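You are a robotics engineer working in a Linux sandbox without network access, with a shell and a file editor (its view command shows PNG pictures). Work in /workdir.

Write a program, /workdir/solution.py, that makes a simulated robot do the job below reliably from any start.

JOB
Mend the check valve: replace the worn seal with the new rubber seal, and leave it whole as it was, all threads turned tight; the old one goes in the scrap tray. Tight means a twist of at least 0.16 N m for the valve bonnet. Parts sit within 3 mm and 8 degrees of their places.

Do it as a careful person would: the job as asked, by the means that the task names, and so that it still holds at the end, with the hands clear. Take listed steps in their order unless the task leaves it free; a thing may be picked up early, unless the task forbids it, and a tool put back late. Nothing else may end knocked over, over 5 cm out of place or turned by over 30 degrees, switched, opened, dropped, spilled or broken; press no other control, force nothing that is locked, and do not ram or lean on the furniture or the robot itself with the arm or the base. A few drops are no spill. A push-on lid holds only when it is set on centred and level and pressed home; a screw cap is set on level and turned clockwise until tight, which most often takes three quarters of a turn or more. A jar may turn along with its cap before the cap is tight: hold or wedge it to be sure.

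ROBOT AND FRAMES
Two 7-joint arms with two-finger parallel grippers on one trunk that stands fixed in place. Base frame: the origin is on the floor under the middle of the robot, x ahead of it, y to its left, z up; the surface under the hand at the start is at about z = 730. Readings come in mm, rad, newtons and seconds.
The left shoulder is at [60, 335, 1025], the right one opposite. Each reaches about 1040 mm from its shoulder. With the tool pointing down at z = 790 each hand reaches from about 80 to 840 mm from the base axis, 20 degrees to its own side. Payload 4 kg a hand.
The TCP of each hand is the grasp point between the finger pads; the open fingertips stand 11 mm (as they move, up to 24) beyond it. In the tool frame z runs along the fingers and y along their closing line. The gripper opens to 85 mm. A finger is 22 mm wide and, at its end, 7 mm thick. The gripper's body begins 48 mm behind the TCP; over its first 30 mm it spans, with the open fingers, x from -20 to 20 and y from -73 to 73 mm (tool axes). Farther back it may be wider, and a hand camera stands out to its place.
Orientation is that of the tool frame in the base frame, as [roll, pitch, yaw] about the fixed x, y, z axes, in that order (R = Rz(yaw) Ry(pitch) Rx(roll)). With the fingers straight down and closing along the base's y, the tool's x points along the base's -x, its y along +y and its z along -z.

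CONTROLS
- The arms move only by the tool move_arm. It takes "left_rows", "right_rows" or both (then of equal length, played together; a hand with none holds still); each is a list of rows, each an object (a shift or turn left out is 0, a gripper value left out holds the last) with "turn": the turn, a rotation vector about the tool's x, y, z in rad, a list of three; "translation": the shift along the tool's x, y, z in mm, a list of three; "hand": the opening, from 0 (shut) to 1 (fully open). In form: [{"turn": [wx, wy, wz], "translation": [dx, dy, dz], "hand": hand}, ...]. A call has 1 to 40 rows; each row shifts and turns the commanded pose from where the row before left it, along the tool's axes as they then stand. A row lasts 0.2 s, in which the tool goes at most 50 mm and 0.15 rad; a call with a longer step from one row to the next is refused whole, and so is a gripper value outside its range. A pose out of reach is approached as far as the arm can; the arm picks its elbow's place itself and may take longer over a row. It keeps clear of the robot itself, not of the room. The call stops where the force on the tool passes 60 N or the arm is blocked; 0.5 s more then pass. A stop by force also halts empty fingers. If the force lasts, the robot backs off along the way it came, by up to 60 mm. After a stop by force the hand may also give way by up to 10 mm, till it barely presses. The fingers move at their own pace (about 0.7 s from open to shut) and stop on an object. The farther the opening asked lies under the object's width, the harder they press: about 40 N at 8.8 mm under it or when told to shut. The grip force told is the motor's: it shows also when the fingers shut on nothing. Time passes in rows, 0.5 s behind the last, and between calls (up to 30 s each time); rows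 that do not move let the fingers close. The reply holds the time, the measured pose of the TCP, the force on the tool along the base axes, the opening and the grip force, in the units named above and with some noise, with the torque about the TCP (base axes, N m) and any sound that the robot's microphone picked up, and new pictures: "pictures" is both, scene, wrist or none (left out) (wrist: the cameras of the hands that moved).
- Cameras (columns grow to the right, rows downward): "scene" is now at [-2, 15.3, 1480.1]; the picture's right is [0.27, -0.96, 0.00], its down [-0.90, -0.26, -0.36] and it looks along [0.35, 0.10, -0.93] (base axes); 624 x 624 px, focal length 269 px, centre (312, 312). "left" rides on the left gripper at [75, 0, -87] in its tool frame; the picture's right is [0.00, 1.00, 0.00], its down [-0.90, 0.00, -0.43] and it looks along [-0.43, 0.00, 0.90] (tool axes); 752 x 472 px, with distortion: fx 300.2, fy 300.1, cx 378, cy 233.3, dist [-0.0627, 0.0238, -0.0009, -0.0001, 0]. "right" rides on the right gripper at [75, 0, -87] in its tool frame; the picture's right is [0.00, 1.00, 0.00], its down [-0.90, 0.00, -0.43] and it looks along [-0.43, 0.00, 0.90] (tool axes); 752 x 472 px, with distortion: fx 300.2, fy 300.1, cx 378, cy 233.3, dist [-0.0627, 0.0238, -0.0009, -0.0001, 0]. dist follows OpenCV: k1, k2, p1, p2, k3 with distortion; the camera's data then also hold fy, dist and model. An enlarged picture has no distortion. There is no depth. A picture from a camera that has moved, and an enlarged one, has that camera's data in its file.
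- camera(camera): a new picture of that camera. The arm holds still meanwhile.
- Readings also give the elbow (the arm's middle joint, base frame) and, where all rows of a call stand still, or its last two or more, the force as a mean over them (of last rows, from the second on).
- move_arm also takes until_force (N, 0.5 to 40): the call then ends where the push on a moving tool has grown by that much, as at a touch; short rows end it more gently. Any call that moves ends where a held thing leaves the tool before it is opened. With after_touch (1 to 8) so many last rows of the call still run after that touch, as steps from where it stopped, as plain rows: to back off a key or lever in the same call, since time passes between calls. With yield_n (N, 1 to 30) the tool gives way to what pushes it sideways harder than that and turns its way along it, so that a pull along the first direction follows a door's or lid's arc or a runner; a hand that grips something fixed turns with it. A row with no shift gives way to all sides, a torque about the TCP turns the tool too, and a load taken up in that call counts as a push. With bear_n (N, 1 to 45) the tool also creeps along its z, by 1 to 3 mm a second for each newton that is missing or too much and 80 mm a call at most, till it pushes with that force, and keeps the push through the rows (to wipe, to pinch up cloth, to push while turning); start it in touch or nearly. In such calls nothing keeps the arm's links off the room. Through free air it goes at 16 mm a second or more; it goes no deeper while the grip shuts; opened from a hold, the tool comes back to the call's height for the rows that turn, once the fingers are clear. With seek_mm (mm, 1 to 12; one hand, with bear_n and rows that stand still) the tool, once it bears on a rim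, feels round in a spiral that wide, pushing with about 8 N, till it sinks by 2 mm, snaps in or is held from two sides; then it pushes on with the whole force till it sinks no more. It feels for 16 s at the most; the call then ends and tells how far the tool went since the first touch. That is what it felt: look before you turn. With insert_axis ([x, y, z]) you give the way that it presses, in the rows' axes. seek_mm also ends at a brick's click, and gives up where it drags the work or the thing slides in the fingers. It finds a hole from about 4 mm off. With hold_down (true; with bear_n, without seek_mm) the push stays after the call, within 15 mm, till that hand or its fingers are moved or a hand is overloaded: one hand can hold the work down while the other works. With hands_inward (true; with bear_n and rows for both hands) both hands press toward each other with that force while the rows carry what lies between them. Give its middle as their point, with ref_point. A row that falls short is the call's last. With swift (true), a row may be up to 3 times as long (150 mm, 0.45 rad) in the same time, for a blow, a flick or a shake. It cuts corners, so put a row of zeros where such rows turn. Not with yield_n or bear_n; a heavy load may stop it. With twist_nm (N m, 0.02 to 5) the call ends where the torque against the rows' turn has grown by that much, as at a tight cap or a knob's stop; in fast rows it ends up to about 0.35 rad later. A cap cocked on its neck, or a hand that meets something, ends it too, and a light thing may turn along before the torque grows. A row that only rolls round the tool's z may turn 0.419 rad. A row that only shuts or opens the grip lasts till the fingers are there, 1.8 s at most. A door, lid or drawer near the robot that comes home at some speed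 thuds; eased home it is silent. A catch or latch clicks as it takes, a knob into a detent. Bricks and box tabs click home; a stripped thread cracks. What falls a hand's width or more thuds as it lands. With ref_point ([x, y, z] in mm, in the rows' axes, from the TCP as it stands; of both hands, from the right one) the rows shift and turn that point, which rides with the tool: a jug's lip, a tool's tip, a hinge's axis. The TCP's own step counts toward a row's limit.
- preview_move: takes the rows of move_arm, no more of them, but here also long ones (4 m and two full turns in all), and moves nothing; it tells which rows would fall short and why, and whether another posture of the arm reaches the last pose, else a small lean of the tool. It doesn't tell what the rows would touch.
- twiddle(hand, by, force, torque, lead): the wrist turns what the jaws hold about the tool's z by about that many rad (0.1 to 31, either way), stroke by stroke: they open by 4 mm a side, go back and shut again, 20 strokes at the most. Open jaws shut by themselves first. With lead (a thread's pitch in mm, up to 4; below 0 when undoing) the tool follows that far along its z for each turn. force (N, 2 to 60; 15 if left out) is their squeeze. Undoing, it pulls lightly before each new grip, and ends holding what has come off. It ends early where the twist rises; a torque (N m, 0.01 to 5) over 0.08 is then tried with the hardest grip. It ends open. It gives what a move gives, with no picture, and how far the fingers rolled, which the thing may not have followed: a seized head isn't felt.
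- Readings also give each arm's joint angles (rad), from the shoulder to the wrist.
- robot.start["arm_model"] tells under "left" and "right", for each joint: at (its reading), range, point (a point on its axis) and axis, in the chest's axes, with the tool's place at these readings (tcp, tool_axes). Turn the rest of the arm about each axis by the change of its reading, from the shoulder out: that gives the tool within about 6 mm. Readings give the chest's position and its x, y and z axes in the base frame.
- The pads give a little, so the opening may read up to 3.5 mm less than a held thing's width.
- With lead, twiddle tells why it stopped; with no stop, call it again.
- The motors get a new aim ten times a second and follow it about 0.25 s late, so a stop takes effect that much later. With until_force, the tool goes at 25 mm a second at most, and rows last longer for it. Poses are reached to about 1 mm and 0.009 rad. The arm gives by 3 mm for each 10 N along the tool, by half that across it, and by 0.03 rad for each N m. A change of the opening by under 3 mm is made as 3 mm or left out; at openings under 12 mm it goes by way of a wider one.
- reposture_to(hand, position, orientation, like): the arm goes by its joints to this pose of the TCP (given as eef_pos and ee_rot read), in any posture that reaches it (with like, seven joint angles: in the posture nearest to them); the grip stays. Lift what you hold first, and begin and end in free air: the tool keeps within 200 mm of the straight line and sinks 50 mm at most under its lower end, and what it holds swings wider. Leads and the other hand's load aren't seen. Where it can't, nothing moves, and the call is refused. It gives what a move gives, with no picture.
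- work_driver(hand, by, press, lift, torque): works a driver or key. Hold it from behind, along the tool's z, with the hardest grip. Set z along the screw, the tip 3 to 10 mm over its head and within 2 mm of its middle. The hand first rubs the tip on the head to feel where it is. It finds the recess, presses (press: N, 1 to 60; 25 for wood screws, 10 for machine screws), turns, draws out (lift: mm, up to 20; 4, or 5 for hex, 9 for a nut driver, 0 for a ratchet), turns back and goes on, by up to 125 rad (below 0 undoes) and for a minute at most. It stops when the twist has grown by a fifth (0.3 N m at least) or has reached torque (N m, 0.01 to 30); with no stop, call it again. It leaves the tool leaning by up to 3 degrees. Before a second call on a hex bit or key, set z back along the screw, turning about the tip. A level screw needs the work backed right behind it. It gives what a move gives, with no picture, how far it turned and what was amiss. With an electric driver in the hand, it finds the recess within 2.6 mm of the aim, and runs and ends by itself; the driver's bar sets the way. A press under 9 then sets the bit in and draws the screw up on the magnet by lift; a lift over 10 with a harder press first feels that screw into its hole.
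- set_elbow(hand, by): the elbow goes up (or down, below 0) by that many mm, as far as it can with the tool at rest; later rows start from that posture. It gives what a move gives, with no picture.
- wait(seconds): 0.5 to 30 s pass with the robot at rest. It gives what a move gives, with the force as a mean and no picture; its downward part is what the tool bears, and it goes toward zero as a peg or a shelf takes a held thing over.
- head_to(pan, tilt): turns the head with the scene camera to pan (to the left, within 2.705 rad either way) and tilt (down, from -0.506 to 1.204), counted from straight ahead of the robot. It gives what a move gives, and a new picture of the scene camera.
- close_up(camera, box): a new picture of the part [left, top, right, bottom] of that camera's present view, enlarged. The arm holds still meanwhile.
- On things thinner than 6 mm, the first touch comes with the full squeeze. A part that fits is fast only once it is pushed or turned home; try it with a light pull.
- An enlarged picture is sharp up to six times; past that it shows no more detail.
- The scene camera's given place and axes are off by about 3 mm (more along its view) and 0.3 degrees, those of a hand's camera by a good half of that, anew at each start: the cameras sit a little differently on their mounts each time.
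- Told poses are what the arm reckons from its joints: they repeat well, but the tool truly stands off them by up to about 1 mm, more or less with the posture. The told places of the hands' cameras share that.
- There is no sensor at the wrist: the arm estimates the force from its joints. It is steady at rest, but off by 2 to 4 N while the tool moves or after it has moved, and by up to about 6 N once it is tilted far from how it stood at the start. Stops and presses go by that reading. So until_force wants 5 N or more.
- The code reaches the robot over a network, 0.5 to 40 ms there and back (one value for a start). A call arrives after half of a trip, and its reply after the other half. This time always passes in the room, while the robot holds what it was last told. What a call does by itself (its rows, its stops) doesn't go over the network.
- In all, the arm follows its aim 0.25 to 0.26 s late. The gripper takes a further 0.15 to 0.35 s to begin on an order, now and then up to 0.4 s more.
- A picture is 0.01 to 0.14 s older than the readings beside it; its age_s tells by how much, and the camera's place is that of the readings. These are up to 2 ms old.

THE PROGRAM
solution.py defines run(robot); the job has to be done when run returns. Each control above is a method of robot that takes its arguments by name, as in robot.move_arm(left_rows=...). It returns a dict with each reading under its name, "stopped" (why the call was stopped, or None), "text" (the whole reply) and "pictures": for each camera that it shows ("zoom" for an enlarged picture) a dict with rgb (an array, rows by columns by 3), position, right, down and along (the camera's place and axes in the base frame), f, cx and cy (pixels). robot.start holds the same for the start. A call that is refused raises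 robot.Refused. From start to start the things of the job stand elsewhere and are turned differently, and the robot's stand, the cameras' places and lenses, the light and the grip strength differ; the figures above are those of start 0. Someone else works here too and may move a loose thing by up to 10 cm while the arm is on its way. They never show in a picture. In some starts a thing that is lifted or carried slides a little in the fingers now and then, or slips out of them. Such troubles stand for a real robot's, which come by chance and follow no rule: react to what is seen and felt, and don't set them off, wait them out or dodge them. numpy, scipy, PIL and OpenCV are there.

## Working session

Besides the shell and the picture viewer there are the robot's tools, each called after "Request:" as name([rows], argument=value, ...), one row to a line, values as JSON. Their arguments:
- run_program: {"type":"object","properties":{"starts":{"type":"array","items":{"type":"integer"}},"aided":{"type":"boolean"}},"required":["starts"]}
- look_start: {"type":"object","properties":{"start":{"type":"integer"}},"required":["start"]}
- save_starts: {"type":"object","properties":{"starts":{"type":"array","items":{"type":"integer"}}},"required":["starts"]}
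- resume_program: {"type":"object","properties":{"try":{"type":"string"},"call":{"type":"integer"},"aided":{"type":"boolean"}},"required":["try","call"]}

Start 0 reads:
time: 0.0
left_eef_pos: [398.9, 229.3, 1125.8]
left_ee_rot: [-3.14, 0.002, -3.142]
left_force: [0.0, 0.0, 0.0]
left_wrist_torque: [0.0, 0.0, 0.0]
left_width: 85.1
left_finger_force: 0.1
left_joint angles: [-0.03, 0.108, -0.36, 1.496, 0.038, 1.543, 2.813]
left_elbow: [102.9, 336.8, 1442.8]
right_eef_pos: [372.8, -51.2, 1047.8]
right_ee_rot: [3.141, 0.0, -3.142]
right_force: [0.0, 0.0, 0.0]
right_wrist_torque: [0.0, 0.0, 0.0]
right_width: 85.1
right_finger_force: 0.1
right_joint angles: [0.583, 0.283, -0.19, 1.525, 0.054, 1.339, 2.363]
right_elbow: [159.9, -271.0, 1429.0]
chest position: [-0.0, -0.0, 1024.8]
chest axes: [[1.0, 0.0, 0.0], [0.0, 1.0, 0.0], [0.0, 0.0, 1.0]]
head pan, tilt: [0.278, 1.197]
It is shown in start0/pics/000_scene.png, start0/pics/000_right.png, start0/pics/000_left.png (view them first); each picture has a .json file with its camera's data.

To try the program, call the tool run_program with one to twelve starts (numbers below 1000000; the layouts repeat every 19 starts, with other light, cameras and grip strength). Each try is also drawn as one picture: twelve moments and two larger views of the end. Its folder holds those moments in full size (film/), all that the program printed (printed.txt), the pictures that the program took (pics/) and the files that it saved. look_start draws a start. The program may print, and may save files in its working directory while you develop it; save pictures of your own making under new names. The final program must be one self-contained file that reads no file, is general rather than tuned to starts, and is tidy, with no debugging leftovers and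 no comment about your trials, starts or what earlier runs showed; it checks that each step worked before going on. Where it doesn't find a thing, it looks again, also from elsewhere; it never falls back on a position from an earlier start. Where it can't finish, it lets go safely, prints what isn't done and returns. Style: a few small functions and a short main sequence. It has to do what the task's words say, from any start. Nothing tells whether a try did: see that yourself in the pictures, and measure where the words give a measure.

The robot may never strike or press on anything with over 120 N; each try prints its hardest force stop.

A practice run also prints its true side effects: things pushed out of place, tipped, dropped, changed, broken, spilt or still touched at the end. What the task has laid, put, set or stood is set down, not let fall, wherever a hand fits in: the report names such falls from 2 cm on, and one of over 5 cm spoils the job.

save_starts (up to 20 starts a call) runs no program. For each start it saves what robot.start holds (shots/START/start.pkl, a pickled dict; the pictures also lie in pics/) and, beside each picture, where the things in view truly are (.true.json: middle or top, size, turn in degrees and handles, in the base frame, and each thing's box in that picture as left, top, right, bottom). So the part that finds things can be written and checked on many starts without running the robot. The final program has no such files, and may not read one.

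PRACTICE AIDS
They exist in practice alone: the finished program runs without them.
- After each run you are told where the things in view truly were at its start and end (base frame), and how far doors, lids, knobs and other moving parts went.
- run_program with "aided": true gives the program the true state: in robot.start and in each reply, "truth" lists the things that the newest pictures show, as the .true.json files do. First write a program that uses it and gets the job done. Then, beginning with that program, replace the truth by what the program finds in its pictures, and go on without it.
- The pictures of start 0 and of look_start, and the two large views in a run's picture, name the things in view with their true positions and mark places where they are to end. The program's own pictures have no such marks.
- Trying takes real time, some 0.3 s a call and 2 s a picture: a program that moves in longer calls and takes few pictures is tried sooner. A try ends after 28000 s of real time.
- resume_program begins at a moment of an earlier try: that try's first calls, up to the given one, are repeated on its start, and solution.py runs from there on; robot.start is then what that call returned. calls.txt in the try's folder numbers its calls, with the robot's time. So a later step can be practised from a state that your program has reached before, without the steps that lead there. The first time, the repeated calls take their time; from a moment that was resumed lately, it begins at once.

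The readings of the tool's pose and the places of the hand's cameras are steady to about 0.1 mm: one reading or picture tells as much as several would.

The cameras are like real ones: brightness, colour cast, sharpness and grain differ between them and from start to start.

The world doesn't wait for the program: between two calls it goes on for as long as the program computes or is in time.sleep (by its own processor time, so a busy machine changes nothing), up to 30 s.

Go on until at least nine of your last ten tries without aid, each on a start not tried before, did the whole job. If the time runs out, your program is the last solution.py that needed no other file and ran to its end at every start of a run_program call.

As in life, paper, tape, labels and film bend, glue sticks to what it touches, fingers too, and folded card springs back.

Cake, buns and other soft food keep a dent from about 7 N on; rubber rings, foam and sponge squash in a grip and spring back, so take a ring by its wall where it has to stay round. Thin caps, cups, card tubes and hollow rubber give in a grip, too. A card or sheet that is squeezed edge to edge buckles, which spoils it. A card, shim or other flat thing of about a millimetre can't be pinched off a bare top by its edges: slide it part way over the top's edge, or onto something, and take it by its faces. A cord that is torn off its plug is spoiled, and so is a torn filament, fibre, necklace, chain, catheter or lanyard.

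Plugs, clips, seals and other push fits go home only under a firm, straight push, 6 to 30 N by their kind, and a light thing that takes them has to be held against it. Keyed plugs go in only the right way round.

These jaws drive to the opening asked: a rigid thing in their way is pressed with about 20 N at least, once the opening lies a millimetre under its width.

```bash
cd /workdir; ls -laR . | head -50; for f in start0/pics/*.json; do echo $f; cat $f; echo; done; nproc; python3 --version
```

```text
.:
total 16
drwxr-xr-x  4 agent agent 4096 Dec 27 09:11 .
drwxr-xr-x 22 root  root  4096 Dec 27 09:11 ..
drwxr-xr-x  2 agent agent 4096 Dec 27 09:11 pics
drwxr-xr-x  3 agent agent 4096 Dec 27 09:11 start0

./pics:
total 8
drwxr-xr-x 2 agent agent 4096 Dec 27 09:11 .
drwxr-xr-x 4 agent agent 4096 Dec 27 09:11 ..

./start0:
total 12
drwxr-xr-x 3 agent agent 4096 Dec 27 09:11 .
drwxr-xr-x 4 agent agent 4096 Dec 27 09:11 ..
drwxr-xr-x 2 agent agent 4096 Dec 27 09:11 pics

./start0/pics:
total 1732
drwxr-xr-x 2 agent agent   4096 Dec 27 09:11 .
drwxr-xr-x 3 agent agent   4096 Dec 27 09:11 ..
-rw-r--r-- 1 agent agent    275 Jan  1  1970 000_left.json
-rw-r--r-- 1 agent agent 545319 Jan  1  1970 000_left.png
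-rw-r--r-- 1 agent agent    275 Jan  1  1970 000_right.json
-rw-r--r-- 1 agent agent 559709 Jan  1  1970 000_right.png
-rw-r--r-- 1 agent agent    193 Jan  1  1970 000_scene.json
-rw-r--r-- 1 agent agent 642020 Jan  1  1970 000_scene.png
start0/pics/000_left.json
{"position": [323.3, 229.2, 1212.8], "right": [0.0007, 1.0, -0.0012], "down": [0.9023, -0.0001, 0.4313], "along": [0.4313, -0.0015, -0.9023], "f": 300.2, "cx": 378.0, "cy": 233.3, "fy": 300.1, "dist": [-0.0627, 0.0238, -0.0009, -0.0001, 0], "model": "radial", "age_s": 0.046}
start0/pics/000_right.json
{"position": [297.7, -51.6, 1136.0], "right": [0.0005, 1.0, -0.0006], "down": [0.9031, -0.0002, 0.4294], "along": [0.4294, -0.0008, -0.9031], "f": 300.2, "cx": 378.0, "cy": 233.3, "fy": 300.1, "dist": [-0.0627, 0.0238, -0.0009, -0.0001, 0], "model": "radial", "age_s": 0.023}
start0/pics/000_scene.json
{"position": [-2.0, 15.3, 1480.1], "right": [0.2739, -0.9618, 0.0], "down": [-0.8954, -0.255, -0.3649], "along": [0.3509, 0.0999, -0.9311], "f": 269.3, "cx": 312.0, "cy": 312.0, "age_s": 0.027}
2
Python 3.13.15
```

View /workdir/start0/pics/000_scene.png

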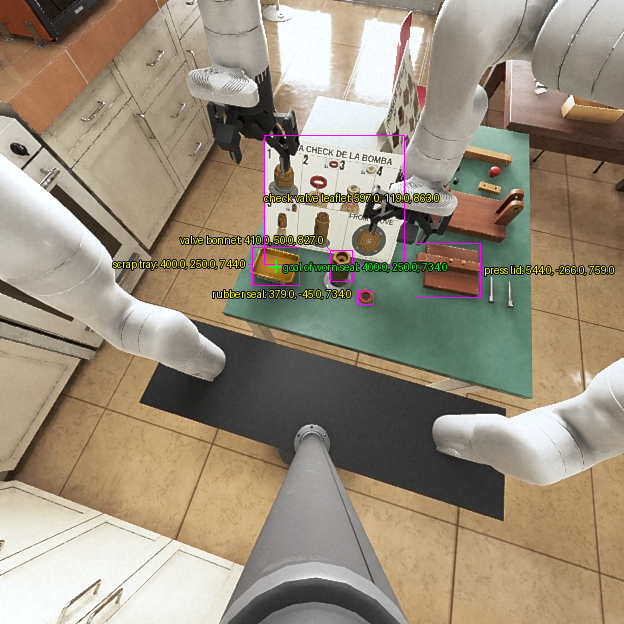

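View /workdir/start0/pics/000_right.png

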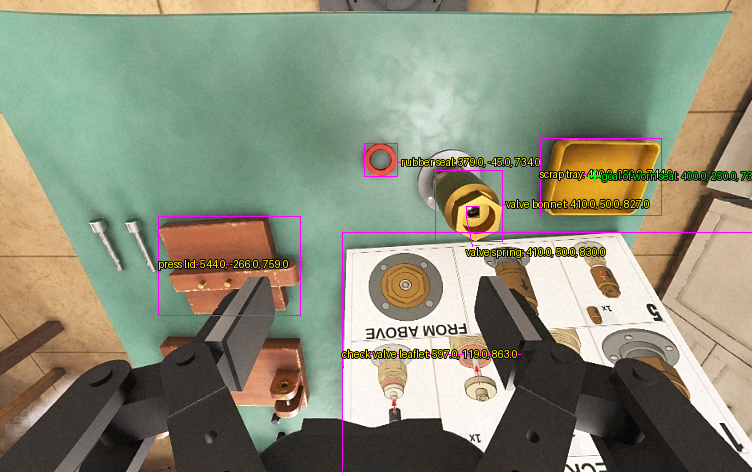

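View /workdir/start0/pics/000_left.png

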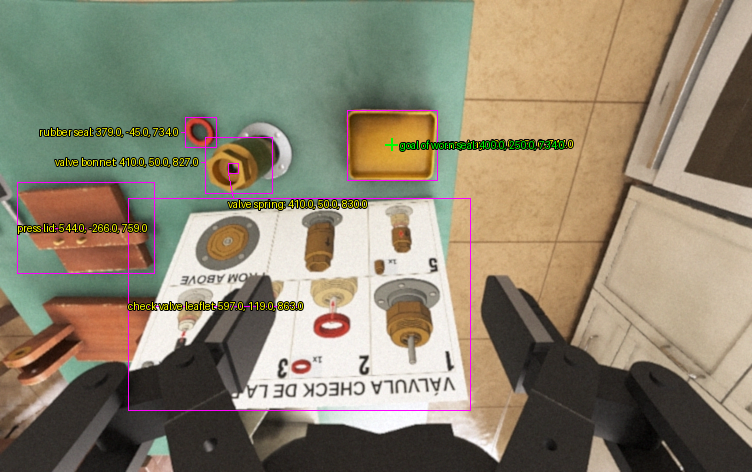

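Request:
save_starts(starts=[0,1,2,3,4,5,6,7,8,9,10,11,12,13,14,15,16,17,18])

```text
shots/0: start.pkl, pics/000_scene.true.json, pics/000_right.true.json, pics/000_left.true.json
shots/1: start.pkl, pics/000_scene.true.json, pics/000_right.true.json, pics/000_left.true.json
shots/2: start.pkl, pics/000_scene.true.json, pics/000_right.true.json, pics/000_left.true.json
shots/3: start.pkl, pics/000_scene.true.json, pics/000_right.true.json, pics/000_left.true.json
shots/4: start.pkl, pics/000_scene.true.json, pics/000_right.true.json, pics/000_left.true.json
shots/5: start.pkl, pics/000_scene.true.json, pics/000_right.true.json, pics/000_left.true.json
shots/6: start.pkl, pics/000_scene.true.json, pics/000_right.true.json, pics/000_left.true.json
shots/7: start.pkl, pics/000_scene.true.json, pics/000_right.true.json, pics/000_left.true.json
shots/8: start.pkl, pics/000_scene.true.json, pics/000_right.true.json, pics/000_left.true.json
shots/9: start.pkl, pics/000_scene.true.json, pics/000_right.true.json, pics/000_left.true.json
shots/10: start.pkl, pics/000_scene.true.json, pics/000_right.true.json, pics/000_left.true.json
shots/11: start.pkl, pics/000_scene.true.json, pics/000_right.true.json, pics/000_left.true.json
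shots/12: start.pkl, pics/000_scene.true.json, pics/000_right.true.json, pics/000_left.true.json
shots/13: start.pkl, pics/000_scene.true.json, pics/000_right.true.json, pics/000_left.true.json
shots/14: start.pkl, pics/000_scene.true.json, pics/000_right.true.json, pics/000_left.true.json
shots/15: start.pkl, pics/000_scene.true.json, pics/000_right.true.json, pics/000_left.true.json
shots/16: start.pkl, pics/000_scene.true.json, pics/000_right.true.json, pics/000_left.true.json
shots/17: start.pkl, pics/000_scene.true.json, pics/000_right.true.json, pics/000_left.true.json
shots/18: start.pkl, pics/000_scene.true.json, pics/000_right.true.json, pics/000_left.true.json
```

Request:
look_start(start=1)

```text
time: 0.0
left_eef_pos: [433.8, 152.8, 1141.7]
left_ee_rot: [-3.141, 0.0, 3.142]
left_force: [0.0, 0.0, 0.0]
left_wrist_torque: [0.0, 0.0, 0.0]
left_width: 85.3
left_finger_force: 0.0
left_joint angles: [0.098, 0.276, -0.489, 1.264, 0.127, 1.634, 2.58]
left_elbow: [172.2, 325.0, 1429.9]
right_eef_pos: [393.1, -238.3, 1131.8]
right_ee_rot: [3.14, 0.002, -3.14]
right_force: [0.0, 0.0, 0.0]
right_wrist_torque: [0.0, 0.0, 0.0]
right_width: 85.3
right_finger_force: 0.1
right_joint angles: [-0.798, 0.361, -1.501, 1.482, 0.361, 1.627, 2.466]
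right_elbow: [151.9, -440.0, 1420.9]
chest position: [0.1, -0.0, 1024.7]
chest axes: [[1.0, 0.0004, 0.0], [-0.0004, 1.0, 0.0], [0.0, 0.0, 1.0]]
head pan, tilt: [0.197, 1.182]
pictures: runs/002_start1/pics/000_scene.png, runs/002_start1/pics/000_right.png, runs/002_start1/pics/000_left.png
```

```bash
cd /workdir; cat shots/0/pics/000_scene.true.json; echo; cat shots/0/pics/000_right.true.json; echo; python3 -c "
import pickle
d=pickle.load(open('shots/0/start.pkl','rb'))
for k,v in d.items():
    if k=='pictures':
        for c,p in v.items(): print(c,{a:(b.shape if hasattr(b,'shape') and b.size>10 else b) for a,b in p.items()})
    else: print(k,repr(v))
"
```

```text
{"time_s": 0.0, "things": [{"name": "rubber seal", "centre": [379.0, -45.0, 734.0], "size": [42.0, 42.0, 9.0], "yaw": 57.0, "tilt": 0, "foot_top_z": [730.0, 739.0], "box": [358, 290, 373, 304]}, {"name": "valve spring", "centre": [410.0, 50.0, 830.0], "size": [23.0, 23.0, 28.0], "yaw": -90.0, "tilt": 0, "foot_top_z": [816.0, 844.0]}, {"name": "valve bonnet", "centre": [410.0, 50.0, 827.0], "size": [59.0, 59.0, 81.0], "yaw": -90.0, "tilt": 0, "foot_top_z": [786.0, 867.0], "box": [330, 250, 352, 281]}, {"name": "scrap", "top": [400.0, 250.0, 734.0], "size": [124.0, 94.0], "yaw": -90.0}, {"name": "check valve leaflet", "centre": [597.0, 119.0, 863.0], "size": [420.0, 193.0, 265.0], "yaw": -86.0, "tilt": 0, "foot_top_z": [730.0, 995.0], "box": [264, 135, 404, 264]}, {"name": "scrap tray", "centre": [400.0, 250.0, 744.0], "size": [130.0, 100.0, 28.0], "yaw": -90.0, "tilt": 0, "foot_top_z": [730.0, 758.0], "box": [252, 247, 299, 285]}, {"name": "press lid", "centre": [544.0, -266.0, 759.0], "size": [160.0, 198.0, 59.0], "yaw": 4.0, "tilt": 0, "foot_top_z": [730.0, 789.0], "box": [415, 243, 480, 297]}]}
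{"time_s": 0.0, "things": [{"name": "rubber seal", "centre": [379.0, -45.0, 734.0], "size": [42.0, 42.0, 9.0], "yaw": 57.0, "tilt": 0, "foot_top_z": [730.0, 739.0], "box": [364, 143, 397, 176]}, {"name": "valve spring", "centre": [410.0, 50.0, 830.0], "size": [23.0, 23.0, 28.0], "yaw": -90.0, "tilt": 0, "foot_top_z": [816.0, 844.0], "box": [466, 206, 479, 217]}, {"name": "valve bonnet", "centre": [410.0, 50.0, 827.0], "size": [59.0, 59.0, 81.0], "yaw": -90.0, "tilt": 0, "foot_top_z": [786.0, 867.0], "box": [435, 170, 502, 241]}, {"name": "scrap", "top": [400.0, 250.0, 734.0], "size": [124.0, 94.0], "yaw": -90.0}, {"name": "check valve leaflet", "centre": [597.0, 119.0, 863.0], "size": [420.0, 193.0, 265.0], "yaw": -86.0, "tilt": 0, "foot_top_z": [730.0, 995.0], "box": [342, 232, 773, 480]}, {"name": "scrap tray", "centre": [400.0, 250.0, 744.0], "size": [130.0, 100.0, 28.0], "yaw": -90.0, "tilt": 0, "foot_top_z": [730.0, 758.0], "box": [540, 138, 661, 215]}, {"name": "press lid", "centre": [544.0, -266.0, 759.0], "size": [160.0, 198.0, 59.0], "yaw": 4.0, "tilt": 0, "foot_top_z": [730.0, 789.0], "box": [158, 216, 300, 315]}]}
stopped None
text 'time: 0.0\nleft_eef_pos: [398.9, 229.3, 1125.8]\nleft_ee_rot: [-3.14, 0.002, -3.142]\nleft_force: [0.0, 0.0, 0.0]\nleft_wrist_torque: [0.0, 0.0, 0.0]\nleft_width: 85.1\nleft_finger_force: 0.1\nleft_joint angles: [-0.03, 0.108, -0.36, 1.496, 0.038, 1.543, 2.813]\nleft_elbow: [102.9, 336.8, 1442.8]\nright_eef_pos: [372.8, -51.2, 1047.8]\nright_ee_rot: [3.141, 0.0, -3.142]\nright_force: [0.0, 0.0, 0.0]\nright_wrist_torque: [0.0, 0.0, 0.0]\nright_width: 85.1\nright_finger_force: 0.1\nright_joint angles: [0.583, 0.283, -0.19, 1.525, 0.054, 1.339, 2.363]\nright_elbow: [159.9, -271.0, 1429.0]\nchest position: [-0.0, -0.0, 1024.8]\nchest axes: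 [[1.0, 0.0, 0.0], [0.0, 1.0, 0.0], [0.0, 0.0, 1.0]]\nhead pan, tilt: [0.278, 1.197]'
time 0.0
left_eef_pos [398.9, 229.3, 1125.8]
left_ee_rot [-3.14, 0.002, -3.142]
left_force [0.0, 0.0, 0.0]
left_wrist_torque [0.0, 0.0, 0.0]
left_width 85.1
left_finger_force 0.1
left_joint angles [-0.03, 0.108, -0.36, 1.496, 0.038, 1.543, 2.813]
left_elbow [102.9, 336.8, 1442.8]
right_eef_pos [372.8, -51.2, 1047.8]
right_ee_rot [3.141, 0.0, -3.142]
right_force [0.0, 0.0, 0.0]
right_wrist_torque [0.0, 0.0, 0.0]
right_width 85.1
right_finger_force 0.1
right_joint angles [0.583, 0.283, -0.19, 1.525, 0.054, 1.339, 2.363]
right_elbow [159.9, -271.0, 1429.0]
chest position [-0.0, -0.0, 1024.8]
chest axes [[1.0, 0.0, 0.0], [0.0, 1.0, 0.0], [0.0, 0.0, 1.0]]
head pan, tilt [0.278, 1.197]
scene {'position': array([  -2. ,   15.3, 1480.1]), 'right': array([ 0.2739, -0.9618,  0.    ]), 'down': array([-0.8954, -0.255 , -0.3649]), 'along': array([ 0.3509,  0.0999, -0.9311]), 'f': 269.3, 'cx': 312.0, 'cy': 312.0, 'age_s': 0.027, 'rgb': (624, 624, 3)}
right {'position': array([ 297.7,  -51.6, 1136. ]), 'right': array([ 5.e-04,  1.e+00, -6.e-04]), 'down': array([ 9.031e-01, -2.000e-04,  4.294e-01]), 'along': array([ 4.294e-01, -8.000e-04, -9.031e-01]), 'f': 300.2, 'cx': 378.0, 'cy': 233.3, 'fy': 300.1, 'dist': array([-0.0627,  0.0238, -0.0009, -0.0001,  0.    ]), 'model': 'radial', 'age_s': 0.023, 'rgb': (472, 752, 3)}
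left {'position': array([ 323.3,  229.2, 1212.8]), 'right': array([ 7.0e-04,  1.0e+00, -1.2e-03]), 'down': array([ 9.023e-01, -1.000e-04,  4.313e-01]), 'along': array([ 0.4313, -0.0015, -0.9023]), 'f': 300.2, 'cx': 378.0, 'cy': 233.3, 'fy': 300.1, 'dist': array([-0.0627,  0.0238, -0.0009, -0.0001,  0.    ]), 'model': 'radial', 'age_s': 0.046, 'rgb': (472, 752, 3)}
arm_model {'left': {'at': [-0.03054, 0.10786, -0.35901, 1.49627, 0.0377, 1.542, 2.81434], 'range': [[-3.05433, 3.05433], [-2.19911, 2.19911], [-3.05433, 3.05433], [0.03491, 2.53073], [-3.05433, 3.05433], [-2.04204, 2.04204], [-3.05433, 3.05433]], 'point': [[60.0, 330.0, -128.4], [59.8, 335.4, 0.0], [82.3, 342.4, 209.2], [102.9, 337.1, 418.6], [298.1, 264.0, 413.3], [398.3, 229.8, 410.5], [398.6, 229.5, 243.0]], 'axis': [[0.0, 0.0, -1.0], [-0.0305, 0.9995, 0.0], [0.1076, 0.0033, 0.9942], [0.3206, 0.9465, -0.0378], [0.9465, -0.3217, -0.0264], [0.3218, 0.9468, -0.0002], [0.0022, -0.0009, -1.0]], 'slides': [False, False, False, False, False, False, False], 'tcp': [398.9, 229.3, 101.0], 'tool_axes': [[-1.0, 0.0003, -0.0022], [0.0003, 1.0, -0.0009], [0.0022, -0.0009, -1.0]]}, 'right': {'at': [0.58311, 0.28187, -0.19042, 1.52577, 0.05445, 1.33937, 2.36265], 'range': [[-3.05433, 3.05433], [-2.19911, 2.19911], [-3.05433, 3.05433], [0.03491, 2.53073], [-3.05433, 3.05433], [-2.04204, 2.04204], [-3.05433, 3.05433]], 'point': [[60.0, -330.0, -128.4], [63.0, -334.5, 0.0], [115.3, -307.6, 202.1], [159.8, -270.8, 404.5], [299.7, -123.7, 356.9], [373.0, -51.2, 332.6], [372.9, -51.1, 165.2]], 'axis': [[0.0, 0.0, 1.0], [-0.5507, 0.8347, 0.0], [-0.2322, -0.1532, -0.9605], [-0.6925, 0.7195, 0.0527], [-0.6928, -0.6836, 0.2297], [-0.7024, 0.7118, -0.0003], [0.0, 0.0005, 1.0]], 'slides': [False, False, False, False, False, False, False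], 'tcp': [372.9, -51.2, 23.1], 'tool_axes': [[-1.0, 0.0001, 0.0], [0.0001, 1.0, -0.0005], [0.0, -0.0005, -1.0]]}}
```

View /workdir/runs/002_start1/pics/000_scene.png

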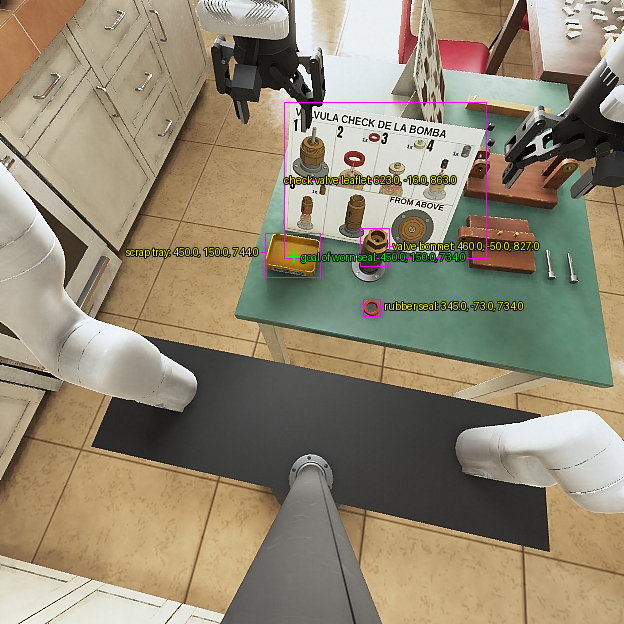

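```bash
cd /workdir; python3 -c "
import json,glob
for s in range(19):
    seen={}
    for f in sorted(glob.glob(f'shots/{s}/pics/*.true.json')):
        for t in json.load(open(f))['things']:
            seen[t['name']]=t
    print('start',s)
    for n,t in seen.items():
        print('   ',n,t.get('centre',t.get('top')),t['size'],t['yaw'],t.get('foot_top_z'))
"
python3 -c "
from PIL import Image
ims=[Image.open(f'/workdir/shots/{s}/pics/000_scene.png').crop((150,30,624,430)) for s in range(19)]
for k in range(2):
    W=Image.new('RGB',(474*4,400*3))
    for i,im in enumerate(ims[k*12:k*12+12]): W.paste(im,((i%4)*474,(i//4)*400))
    W.save(f'/workdir/pics/sheet{k}.png')
"
```

```text
start 0
    rubber seal [379.0, -45.0, 734.0] [42.0, 42.0, 9.0] 57.0 [730.0, 739.0]
    valve spring [410.0, 50.0, 830.0] [23.0, 23.0, 28.0] -90.0 [816.0, 844.0]
    valve bonnet [410.0, 50.0, 827.0] [59.0, 59.0, 81.0] -90.0 [786.0, 867.0]
    scrap [400.0, 250.0, 734.0] [124.0, 94.0] -90.0 None
    check valve leaflet [597.0, 119.0, 863.0] [420.0, 193.0, 265.0] -86.0 [730.0, 995.0]
    scrap tray [400.0, 250.0, 744.0] [130.0, 100.0, 28.0] -90.0 [730.0, 758.0]
    press lid [544.0, -266.0, 759.0] [160.0, 198.0, 59.0] 4.0 [730.0, 789.0]
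start 1
    rubber seal [345.0, -73.0, 734.0] [42.0, 42.0, 9.0] -133.0 [730.0, 739.0]
    valve spring [460.0, -50.0, 830.0] [23.0, 23.0, 28.0] -90.0 [816.0, 844.0]
    valve bonnet [460.0, -50.0, 827.0] [59.0, 59.0, 81.0] -90.0 [786.0, 867.0]
    scrap [450.0, 150.0, 734.0] [124.0, 94.0] -90.0 None
    scrap tray [450.0, 150.0, 744.0] [130.0, 100.0, 28.0] -90.0 [730.0, 758.0]
    check valve leaflet [623.0, -16.0, 863.0] [420.0, 193.0, 265.0] -91.0 [730.0, 995.0]
start 2
    rubber seal [412.0, -141.0, 734.0] [42.0, 42.0, 9.0] -168.0 [730.0, 739.0]
    valve spring [410.0, 0.0, 830.0] [23.0, 23.0, 28.0] -90.0 [816.0, 844.0]
    valve bonnet [410.0, 0.0, 827.0] [59.0, 59.0, 81.0] -90.0 [786.0, 867.0]
    scrap [400.0, 200.0, 734.0] [124.0, 94.0] -90.0 None
    scrap tray [400.0, 200.0, 744.0] [130.0, 100.0, 28.0] -90.0 [730.0, 758.0]
    check valve leaflet [632.0, 82.0, 863.0] [420.0, 193.0, 265.0] -89.0 [730.0, 995.0]
start 3
    rubber seal [501.0, -218.0, 734.0] [42.0, 42.0, 9.0] 13.0 [730.0, 739.0]
    valve spring [510.0, 0.0, 830.0] [23.0, 23.0, 28.0] -90.0 [816.0, 844.0]
    valve bonnet [510.0, 0.0, 827.0] [59.0, 59.0, 81.0] -90.0 [786.0, 867.0]
    scrap [500.0, 200.0, 734.0] [124.0, 94.0] -90.0 None
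    scrap tray [500.0, 200.0, 744.0] [130.0, 100.0, 28.0] -90.0 [730.0, 758.0]
    press lid [644.0, -316.0, 759.0] [160.0, 198.0, 59.0] 4.0 [730.0, 789.0]
    check valve leaflet [715.0, 53.0, 863.0] [420.0, 193.0, 265.0] -94.0 [730.0, 995.0]
start 4
    rubber seal [485.0, -124.0, 734.0] [42.0, 42.0, 9.0] 96.0 [730.0, 739.0]
    valve spring [410.0, 0.0, 830.0] [23.0, 23.0, 28.0] -90.0 [816.0, 844.0]
    valve bonnet [410.0, 0.0, 827.0] [59.0, 59.0, 81.0] -90.0 [786.0, 867.0]
    scrap [400.0, 200.0, 734.0] [124.0, 94.0] -90.0 None
    check valve leaflet [650.0, 45.0, 863.0] [420.0, 193.0, 265.0] -90.0 [730.0, 995.0]
    press lid [544.0, -316.0, 759.0] [160.0, 198.0, 59.0] 4.0 [730.0, 789.0]
    scrap tray [400.0, 200.0, 744.0] [130.0, 100.0, 28.0] -90.0 [730.0, 758.0]
start 5
    rubber seal [518.0, -149.0, 734.0] [42.0, 42.0, 9.0] -77.0 [730.0, 739.0]
    valve spring [510.0, -50.0, 830.0] [23.0, 23.0, 28.0] -90.0 [816.0, 844.0]
    valve bonnet [510.0, -50.0, 827.0] [59.0, 59.0, 81.0] -90.0 [786.0, 867.0]
    scrap [500.0, 150.0, 734.0] [124.0, 94.0] -90.0 None
    scrap tray [500.0, 150.0, 744.0] [130.0, 100.0, 28.0] -90.0 [730.0, 758.0]
start 6
    rubber seal [508.0, 123.0, 734.0] [42.0, 42.0, 9.0] 52.0 [730.0, 739.0]
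    valve bonnet [560.0, 50.0, 827.0] [59.0, 59.0, 81.0] -90.0 [786.0, 867.0]
    scrap [550.0, 250.0, 734.0] [124.0, 94.0] -90.0 None
    scrap tray [550.0, 250.0, 744.0] [130.0, 100.0, 28.0] -90.0 [730.0, 758.0]
start 7
    rubber seal [389.0, -348.0, 734.0] [42.0, 42.0, 9.0] -2.0 [730.0, 739.0]
    valve spring [410.0, -100.0, 830.0] [23.0, 23.0, 28.0] -90.0 [816.0, 844.0]
    valve bonnet [410.0, -100.0, 827.0] [59.0, 59.0, 81.0] -90.0 [786.0, 867.0]
    scrap [400.0, 100.0, 734.0] [124.0, 94.0] -90.0 None
    check valve leaflet [635.0, -47.0, 863.0] [420.0, 193.0, 265.0] -87.0 [730.0, 995.0]
    scrap tray [400.0, 100.0, 744.0] [130.0, 100.0, 28.0] -90.0 [730.0, 758.0]
    press lid [544.0, -416.0, 759.0] [160.0, 198.0, 59.0] 4.0 [730.0, 789.0]
    hinge pin [510.0, -620.0, 737.0] [18.0, 18.0, 91.0] 103.0 [723.0, 751.0]
start 8
    rubber seal [349.0, -222.0, 734.0] [42.0, 42.0, 9.0] -135.0 [730.0, 739.0]
    valve spring [410.0, 50.0, 830.0] [23.0, 23.0, 28.0] -90.0 [816.0, 844.0]
    valve bonnet [410.0, 50.0, 827.0] [59.0, 59.0, 81.0] -90.0 [786.0, 867.0]
    scrap [400.0, 250.0, 734.0] [124.0, 94.0] -90.0 None
    check valve leaflet [585.0, 80.0, 863.0] [420.0, 193.0, 265.0] -86.0 [730.0, 995.0]
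    scrap tray [400.0, 250.0, 744.0] [130.0, 100.0, 28.0] -90.0 [730.0, 758.0]
    press lid [544.0, -266.0, 759.0] [160.0, 198.0, 59.0] 4.0 [730.0, 789.0]
    hinge pin [510.0, -415.0, 737.0] [18.0, 18.0, 91.0] 104.0 [723.0, 751.0]
start 9
    rubber seal [428.0, 92.0, 734.0] [42.0, 42.0, 9.0] 108.0 [730.0, 739.0]
    valve spring [410.0, 0.0, 830.0] [23.0, 23.0, 28.0] -90.0 [816.0, 844.0]
    valve bonnet [410.0, 0.0, 827.0] [59.0, 59.0, 81.0] -90.0 [786.0, 867.0]
    scrap [400.0, 200.0, 734.0] [124.0, 94.0] -90.0 None
    check valve leaflet [609.0, 31.0, 863.0] [420.0, 193.0, 265.0] -86.0 [730.0, 995.0]
    scrap tray [400.0, 200.0, 744.0] [130.0, 100.0, 28.0] -90.0 [730.0, 758.0]
    press lid [544.0, -316.0, 759.0] [160.0, 198.0, 59.0] 4.0 [730.0, 789.0]
start 10
    rubber seal [447.0, -92.0, 734.0] [42.0, 42.0, 9.0] 49.0 [730.0, 739.0]
    valve spring [460.0, 0.0, 830.0] [23.0, 23.0, 28.0] -90.0 [816.0, 844.0]
    valve bonnet [460.0, 0.0, 827.0] [59.0, 59.0, 81.0] -90.0 [786.0, 867.0]
    scrap [450.0, 200.0, 734.0] [124.0, 94.0] -90.0 None
    scrap tray [450.0, 200.0, 744.0] [130.0, 100.0, 28.0] -90.0 [730.0, 758.0]
    check valve leaflet [694.0, 49.0, 863.0] [420.0, 193.0, 265.0] -86.0 [730.0, 995.0]
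    press lid [594.0, -316.0, 759.0] [160.0, 198.0, 59.0] 4.0 [730.0, 789.0]
start 11
    rubber seal [497.0, -85.0, 734.0] [42.0, 42.0, 9.0] -58.0 [730.0, 739.0]
    valve spring [460.0, 50.0, 830.0] [23.0, 23.0, 28.0] -90.0 [816.0, 844.0]
    valve bonnet [460.0, 50.0, 827.0] [59.0, 59.0, 81.0] -90.0 [786.0, 867.0]
    scrap [450.0, 250.0, 734.0] [124.0, 94.0] -90.0 None
    scrap tray [450.0, 250.0, 744.0] [130.0, 100.0, 28.0] -90.0 [730.0, 758.0]
    check valve leaflet [679.0, 115.0, 863.0] [420.0, 193.0, 265.0] -83.0 [730.0, 995.0]
    press lid [594.0, -266.0, 759.0] [160.0, 198.0, 59.0] 4.0 [730.0, 789.0]
start 12
    rubber seal [453.0, -191.0, 734.0] [42.0, 42.0, 9.0] 77.0 [730.0, 739.0]
    valve spring [460.0, -50.0, 830.0] [23.0, 23.0, 28.0] -90.0 [816.0, 844.0]
    valve bonnet [460.0, -50.0, 827.0] [59.0, 59.0, 81.0] -90.0 [786.0, 867.0]
    scrap [450.0, 150.0, 734.0] [124.0, 94.0] -90.0 None
    scrap tray [450.0, 150.0, 744.0] [130.0, 100.0, 28.0] -90.0 [730.0, 758.0]
    check valve leaflet [647.0, -7.0, 863.0] [420.0, 193.0, 265.0] -80.0 [730.0, 995.0]
start 13
    rubber seal [449.0, -56.0, 734.0] [42.0, 42.0, 9.0] -129.0 [730.0, 739.0]
    valve spring [510.0, 0.0, 830.0] [23.0, 23.0, 28.0] -90.0 [816.0, 844.0]
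    valve bonnet [510.0, 0.0, 827.0] [59.0, 59.0, 81.0] -90.0 [786.0, 867.0]
    scrap [500.0, 200.0, 734.0] [124.0, 94.0] -90.0 None
    scrap tray [500.0, 200.0, 744.0] [130.0, 100.0, 28.0] -90.0 [730.0, 758.0]
    check valve leaflet [680.0, 39.0, 863.0] [420.0, 193.0, 265.0] -87.0 [730.0, 995.0]
    press lid [644.0, -316.0, 759.0] [160.0, 198.0, 59.0] 4.0 [730.0, 789.0]
start 14
    rubber seal [386.0, -134.0, 734.0] [42.0, 42.0, 9.0] 10.0 [730.0, 739.0]
    valve spring [460.0, 0.0, 830.0] [23.0, 23.0, 28.0] -90.0 [816.0, 844.0]
    valve bonnet [460.0, 0.0, 827.0] [59.0, 59.0, 81.0] -90.0 [786.0, 867.0]
    scrap [450.0, 200.0, 734.0] [124.0, 94.0] -90.0 None
    scrap tray [450.0, 200.0, 744.0] [130.0, 100.0, 28.0] -90.0 [730.0, 758.0]
    check valve leaflet [644.0, 75.0, 863.0] [420.0, 193.0, 265.0] -92.0 [730.0, 995.0]
    press lid [594.0, -316.0, 759.0] [160.0, 198.0, 59.0] 4.0 [730.0, 789.0]
start 15
    rubber seal [440.0, -114.0, 734.0] [42.0, 42.0, 9.0] 116.0 [730.0, 739.0]
    valve spring [510.0, 50.0, 830.0] [23.0, 23.0, 28.0] -90.0 [816.0, 844.0]
    valve bonnet [510.0, 50.0, 827.0] [59.0, 59.0, 81.0] -90.0 [786.0, 867.0]
    scrap [500.0, 250.0, 734.0] [124.0, 94.0] -90.0 None
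    scrap tray [500.0, 250.0, 744.0] [130.0, 100.0, 28.0] -90.0 [730.0, 758.0]
    check valve leaflet [691.0, 69.0, 863.0] [420.0, 193.0, 265.0] -86.0 [730.0, 995.0]
start 16
    rubber seal [340.0, -300.0, 734.0] [42.0, 42.0, 9.0] 36.0 [730.0, 739.0]
    valve spring [460.0, -100.0, 830.0] [23.0, 23.0, 28.0] -90.0 [816.0, 844.0]
    valve bonnet [460.0, -100.0, 827.0] [59.0, 59.0, 81.0] -90.0 [786.0, 867.0]
    scrap [450.0, 100.0, 734.0] [124.0, 94.0] -90.0 None
    press lid [594.0, -416.0, 759.0] [160.0, 198.0, 59.0] 4.0 [730.0, 789.0]
    check valve leaflet [636.0, -31.0, 863.0] [420.0, 193.0, 265.0] -93.0 [730.0, 995.0]
    scrap tray [450.0, 100.0, 744.0] [130.0, 100.0, 28.0] -90.0 [730.0, 758.0]
    hinge pin [560.0, -620.0, 737.0] [18.0, 18.0, 91.0] 104.0 [723.0, 751.0]
start 17
    rubber seal [401.0, -21.0, 734.0] [42.0, 42.0, 9.0] 13.0 [730.0, 739.0]
    valve spring [410.0, 100.0, 830.0] [23.0, 23.0, 28.0] -90.0 [816.0, 844.0]
    valve bonnet [410.0, 100.0, 827.0] [59.0, 59.0, 81.0] -90.0 [786.0, 867.0]
    scrap [400.0, 300.0, 734.0] [124.0, 94.0] -90.0 None
    check valve leaflet [604.0, 140.0, 863.0] [420.0, 193.0, 265.0] -83.0 [730.0, 995.0]
    scrap tray [400.0, 300.0, 744.0] [130.0, 100.0, 28.0] -90.0 [730.0, 758.0]
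    press lid [544.0, -216.0, 759.0] [160.0, 198.0, 59.0] 4.0 [730.0, 789.0]
start 18
    rubber seal [472.0, -252.0, 734.0] [42.0, 42.0, 9.0] 140.0 [730.0, 739.0]
    valve spring [510.0, -50.0, 830.0] [23.0, 23.0, 28.0] -90.0 [816.0, 844.0]
    valve bonnet [510.0, -50.0, 827.0] [59.0, 59.0, 81.0] -90.0 [786.0, 867.0]
    scrap [500.0, 150.0, 734.0] [124.0, 94.0] -90.0 None
    scrap tray [500.0, 150.0, 744.0] [130.0, 100.0, 28.0] -90.0 [730.0, 758.0]
    press lid [644.0, -366.0, 759.0] [160.0, 198.0, 59.0] 4.0 [730.0, 789.0]
    check valve leaflet [758.0, -27.0, 863.0] [420.0, 193.0, 265.0] -90.0 [730.0, 995.0]
    hinge pin [610.0, -515.0, 737.0] [18.0, 18.0, 91.0] 104.0 [723.0, 751.0]
```

```bash
cd /workdir; cat > solution.py <<'EOF'
def run(robot):
    r = robot.close_up(camera="scene", box=[280, 95, 490, 290])
    print(r["text"])
    r = robot.close_up(camera="scene", box=[285, 100, 390, 205])
    r = robot.close_up(camera="scene", box=[375, 110, 480, 215])
    r = robot.close_up(camera="scene", box=[280, 170, 385, 275])
    r = robot.close_up(camera="scene", box=[330, 220, 434, 324])
    print({k:(v if k!='rgb' else v.shape) for k,v in r["pictures"]["zoom"].items()})
EOF
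```

```text
(no output)
```

Request:
run_program(starts=[1], aided=true)

```text
start 1: the program ran to its end; ended at 0 s after 5 calls; force stops 0; side effects: none; picture: runs/003_start1/film.png
truly, at the start (base frame, mm): rubber seal middle [345.0, -73.0, 734.0], turned -133.0 degrees; valve spring middle [460.0, -50.0, 830.0], turned -90.0 degrees; valve bonnet middle [460.0, -50.0, 827.0], turned -90.0 degrees; scrap top [450.0, 150.0, 734.0], turned -90.0 degrees; scrap tray middle [450.0, 150.0, 744.0], turned -90.0 degrees; check valve leaflet middle [623.0, -16.0, 863.0], turned -91.0 degrees
truly, at the end (base frame, mm): rubber seal middle [345.0, -73.0, 734.0], turned -133.0 degrees; valve spring middle [460.0, -50.0, 830.0], turned -90.0 degrees; valve bonnet middle [460.0, -50.0, 827.0], turned -90.0 degrees; scrap top [450.0, 150.0, 734.0], turned -90.0 degrees; scrap tray middle [450.0, 150.0, 744.0], turned -90.0 degrees; check valve leaflet middle [623.0, -16.0, 863.0], turned -91.0 degrees
2.97 times; it has an f, cx and cy of its own
{'position': array([1.000e-01, 1.120e+01, 1.481e+03]), 'right': array([ 0.1951, -0.9808,  0.    ]), 'down': array([-0.9075, -0.1805, -0.3792]), 'along': array([ 0.3719,  0.074 , -0.9253]), 'f': 1943.8, 'cx': -108.0, 'cy': 552.0, 'age_s': 0.038, 'rgb': (624, 624, 3)}
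```

```bash
cd /workdir; ls -R runs/003_start1; cat runs/003_start1/calls.txt
```

```text
runs/003_start1:
calls.txt
film
film.png
pics
printed.txt
solution.py

runs/003_start1/film:
00_0s.png
01_0s.png
02_0s.png
03_0s.png
04_0s.png
05_0s.png
06_0s.png
07_0s.png
08_0s.png
09_0s.png
10_0s.png
11_0s.png

runs/003_start1/pics:
000_left.json
000_left.png
000_right.json
000_right.png
000_scene.json
000_scene.png
001_zoom.json
001_zoom.png
002_zoom.json
002_zoom.png
003_zoom.json
003_zoom.png
004_zoom.json
004_zoom.png
005_zoom.json
005_zoom.png
1 0.1 s close_up
2 0.1 s close_up
3 0.2 s close_up
4 0.2 s close_up
5 0.3 s close_up
```

View /workdir/pics/sheet0.png

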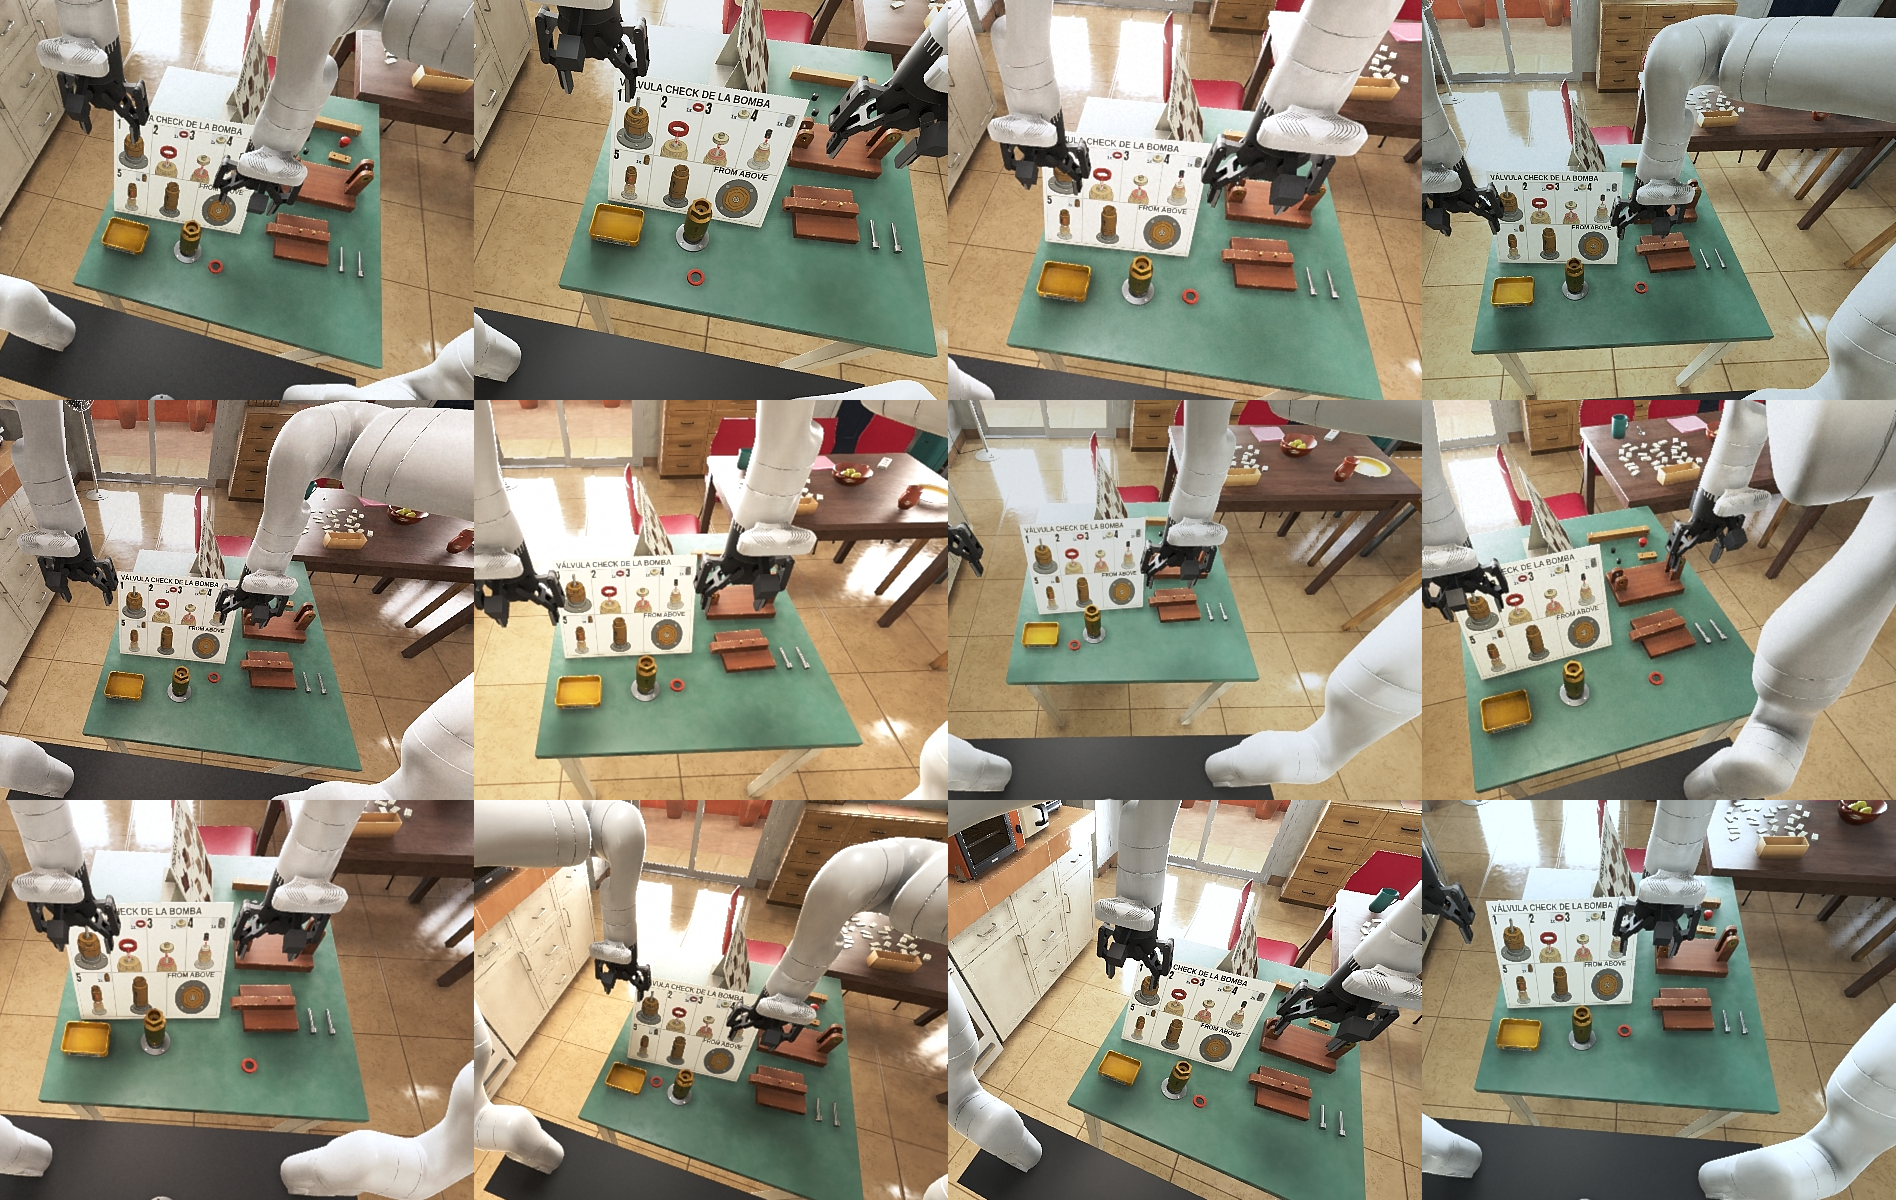

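```bash
cd /workdir; python3 -c "
from PIL import Image
W=Image.new('RGB',(624*3,624*2))
for i in range(5): W.paste(Image.open(f'runs/003_start1/pics/00{i+1}_zoom.png'),((i%3)*624,(i//3)*624))
W.save('pics/leaflet.png')"
```

```text
(no output)
```

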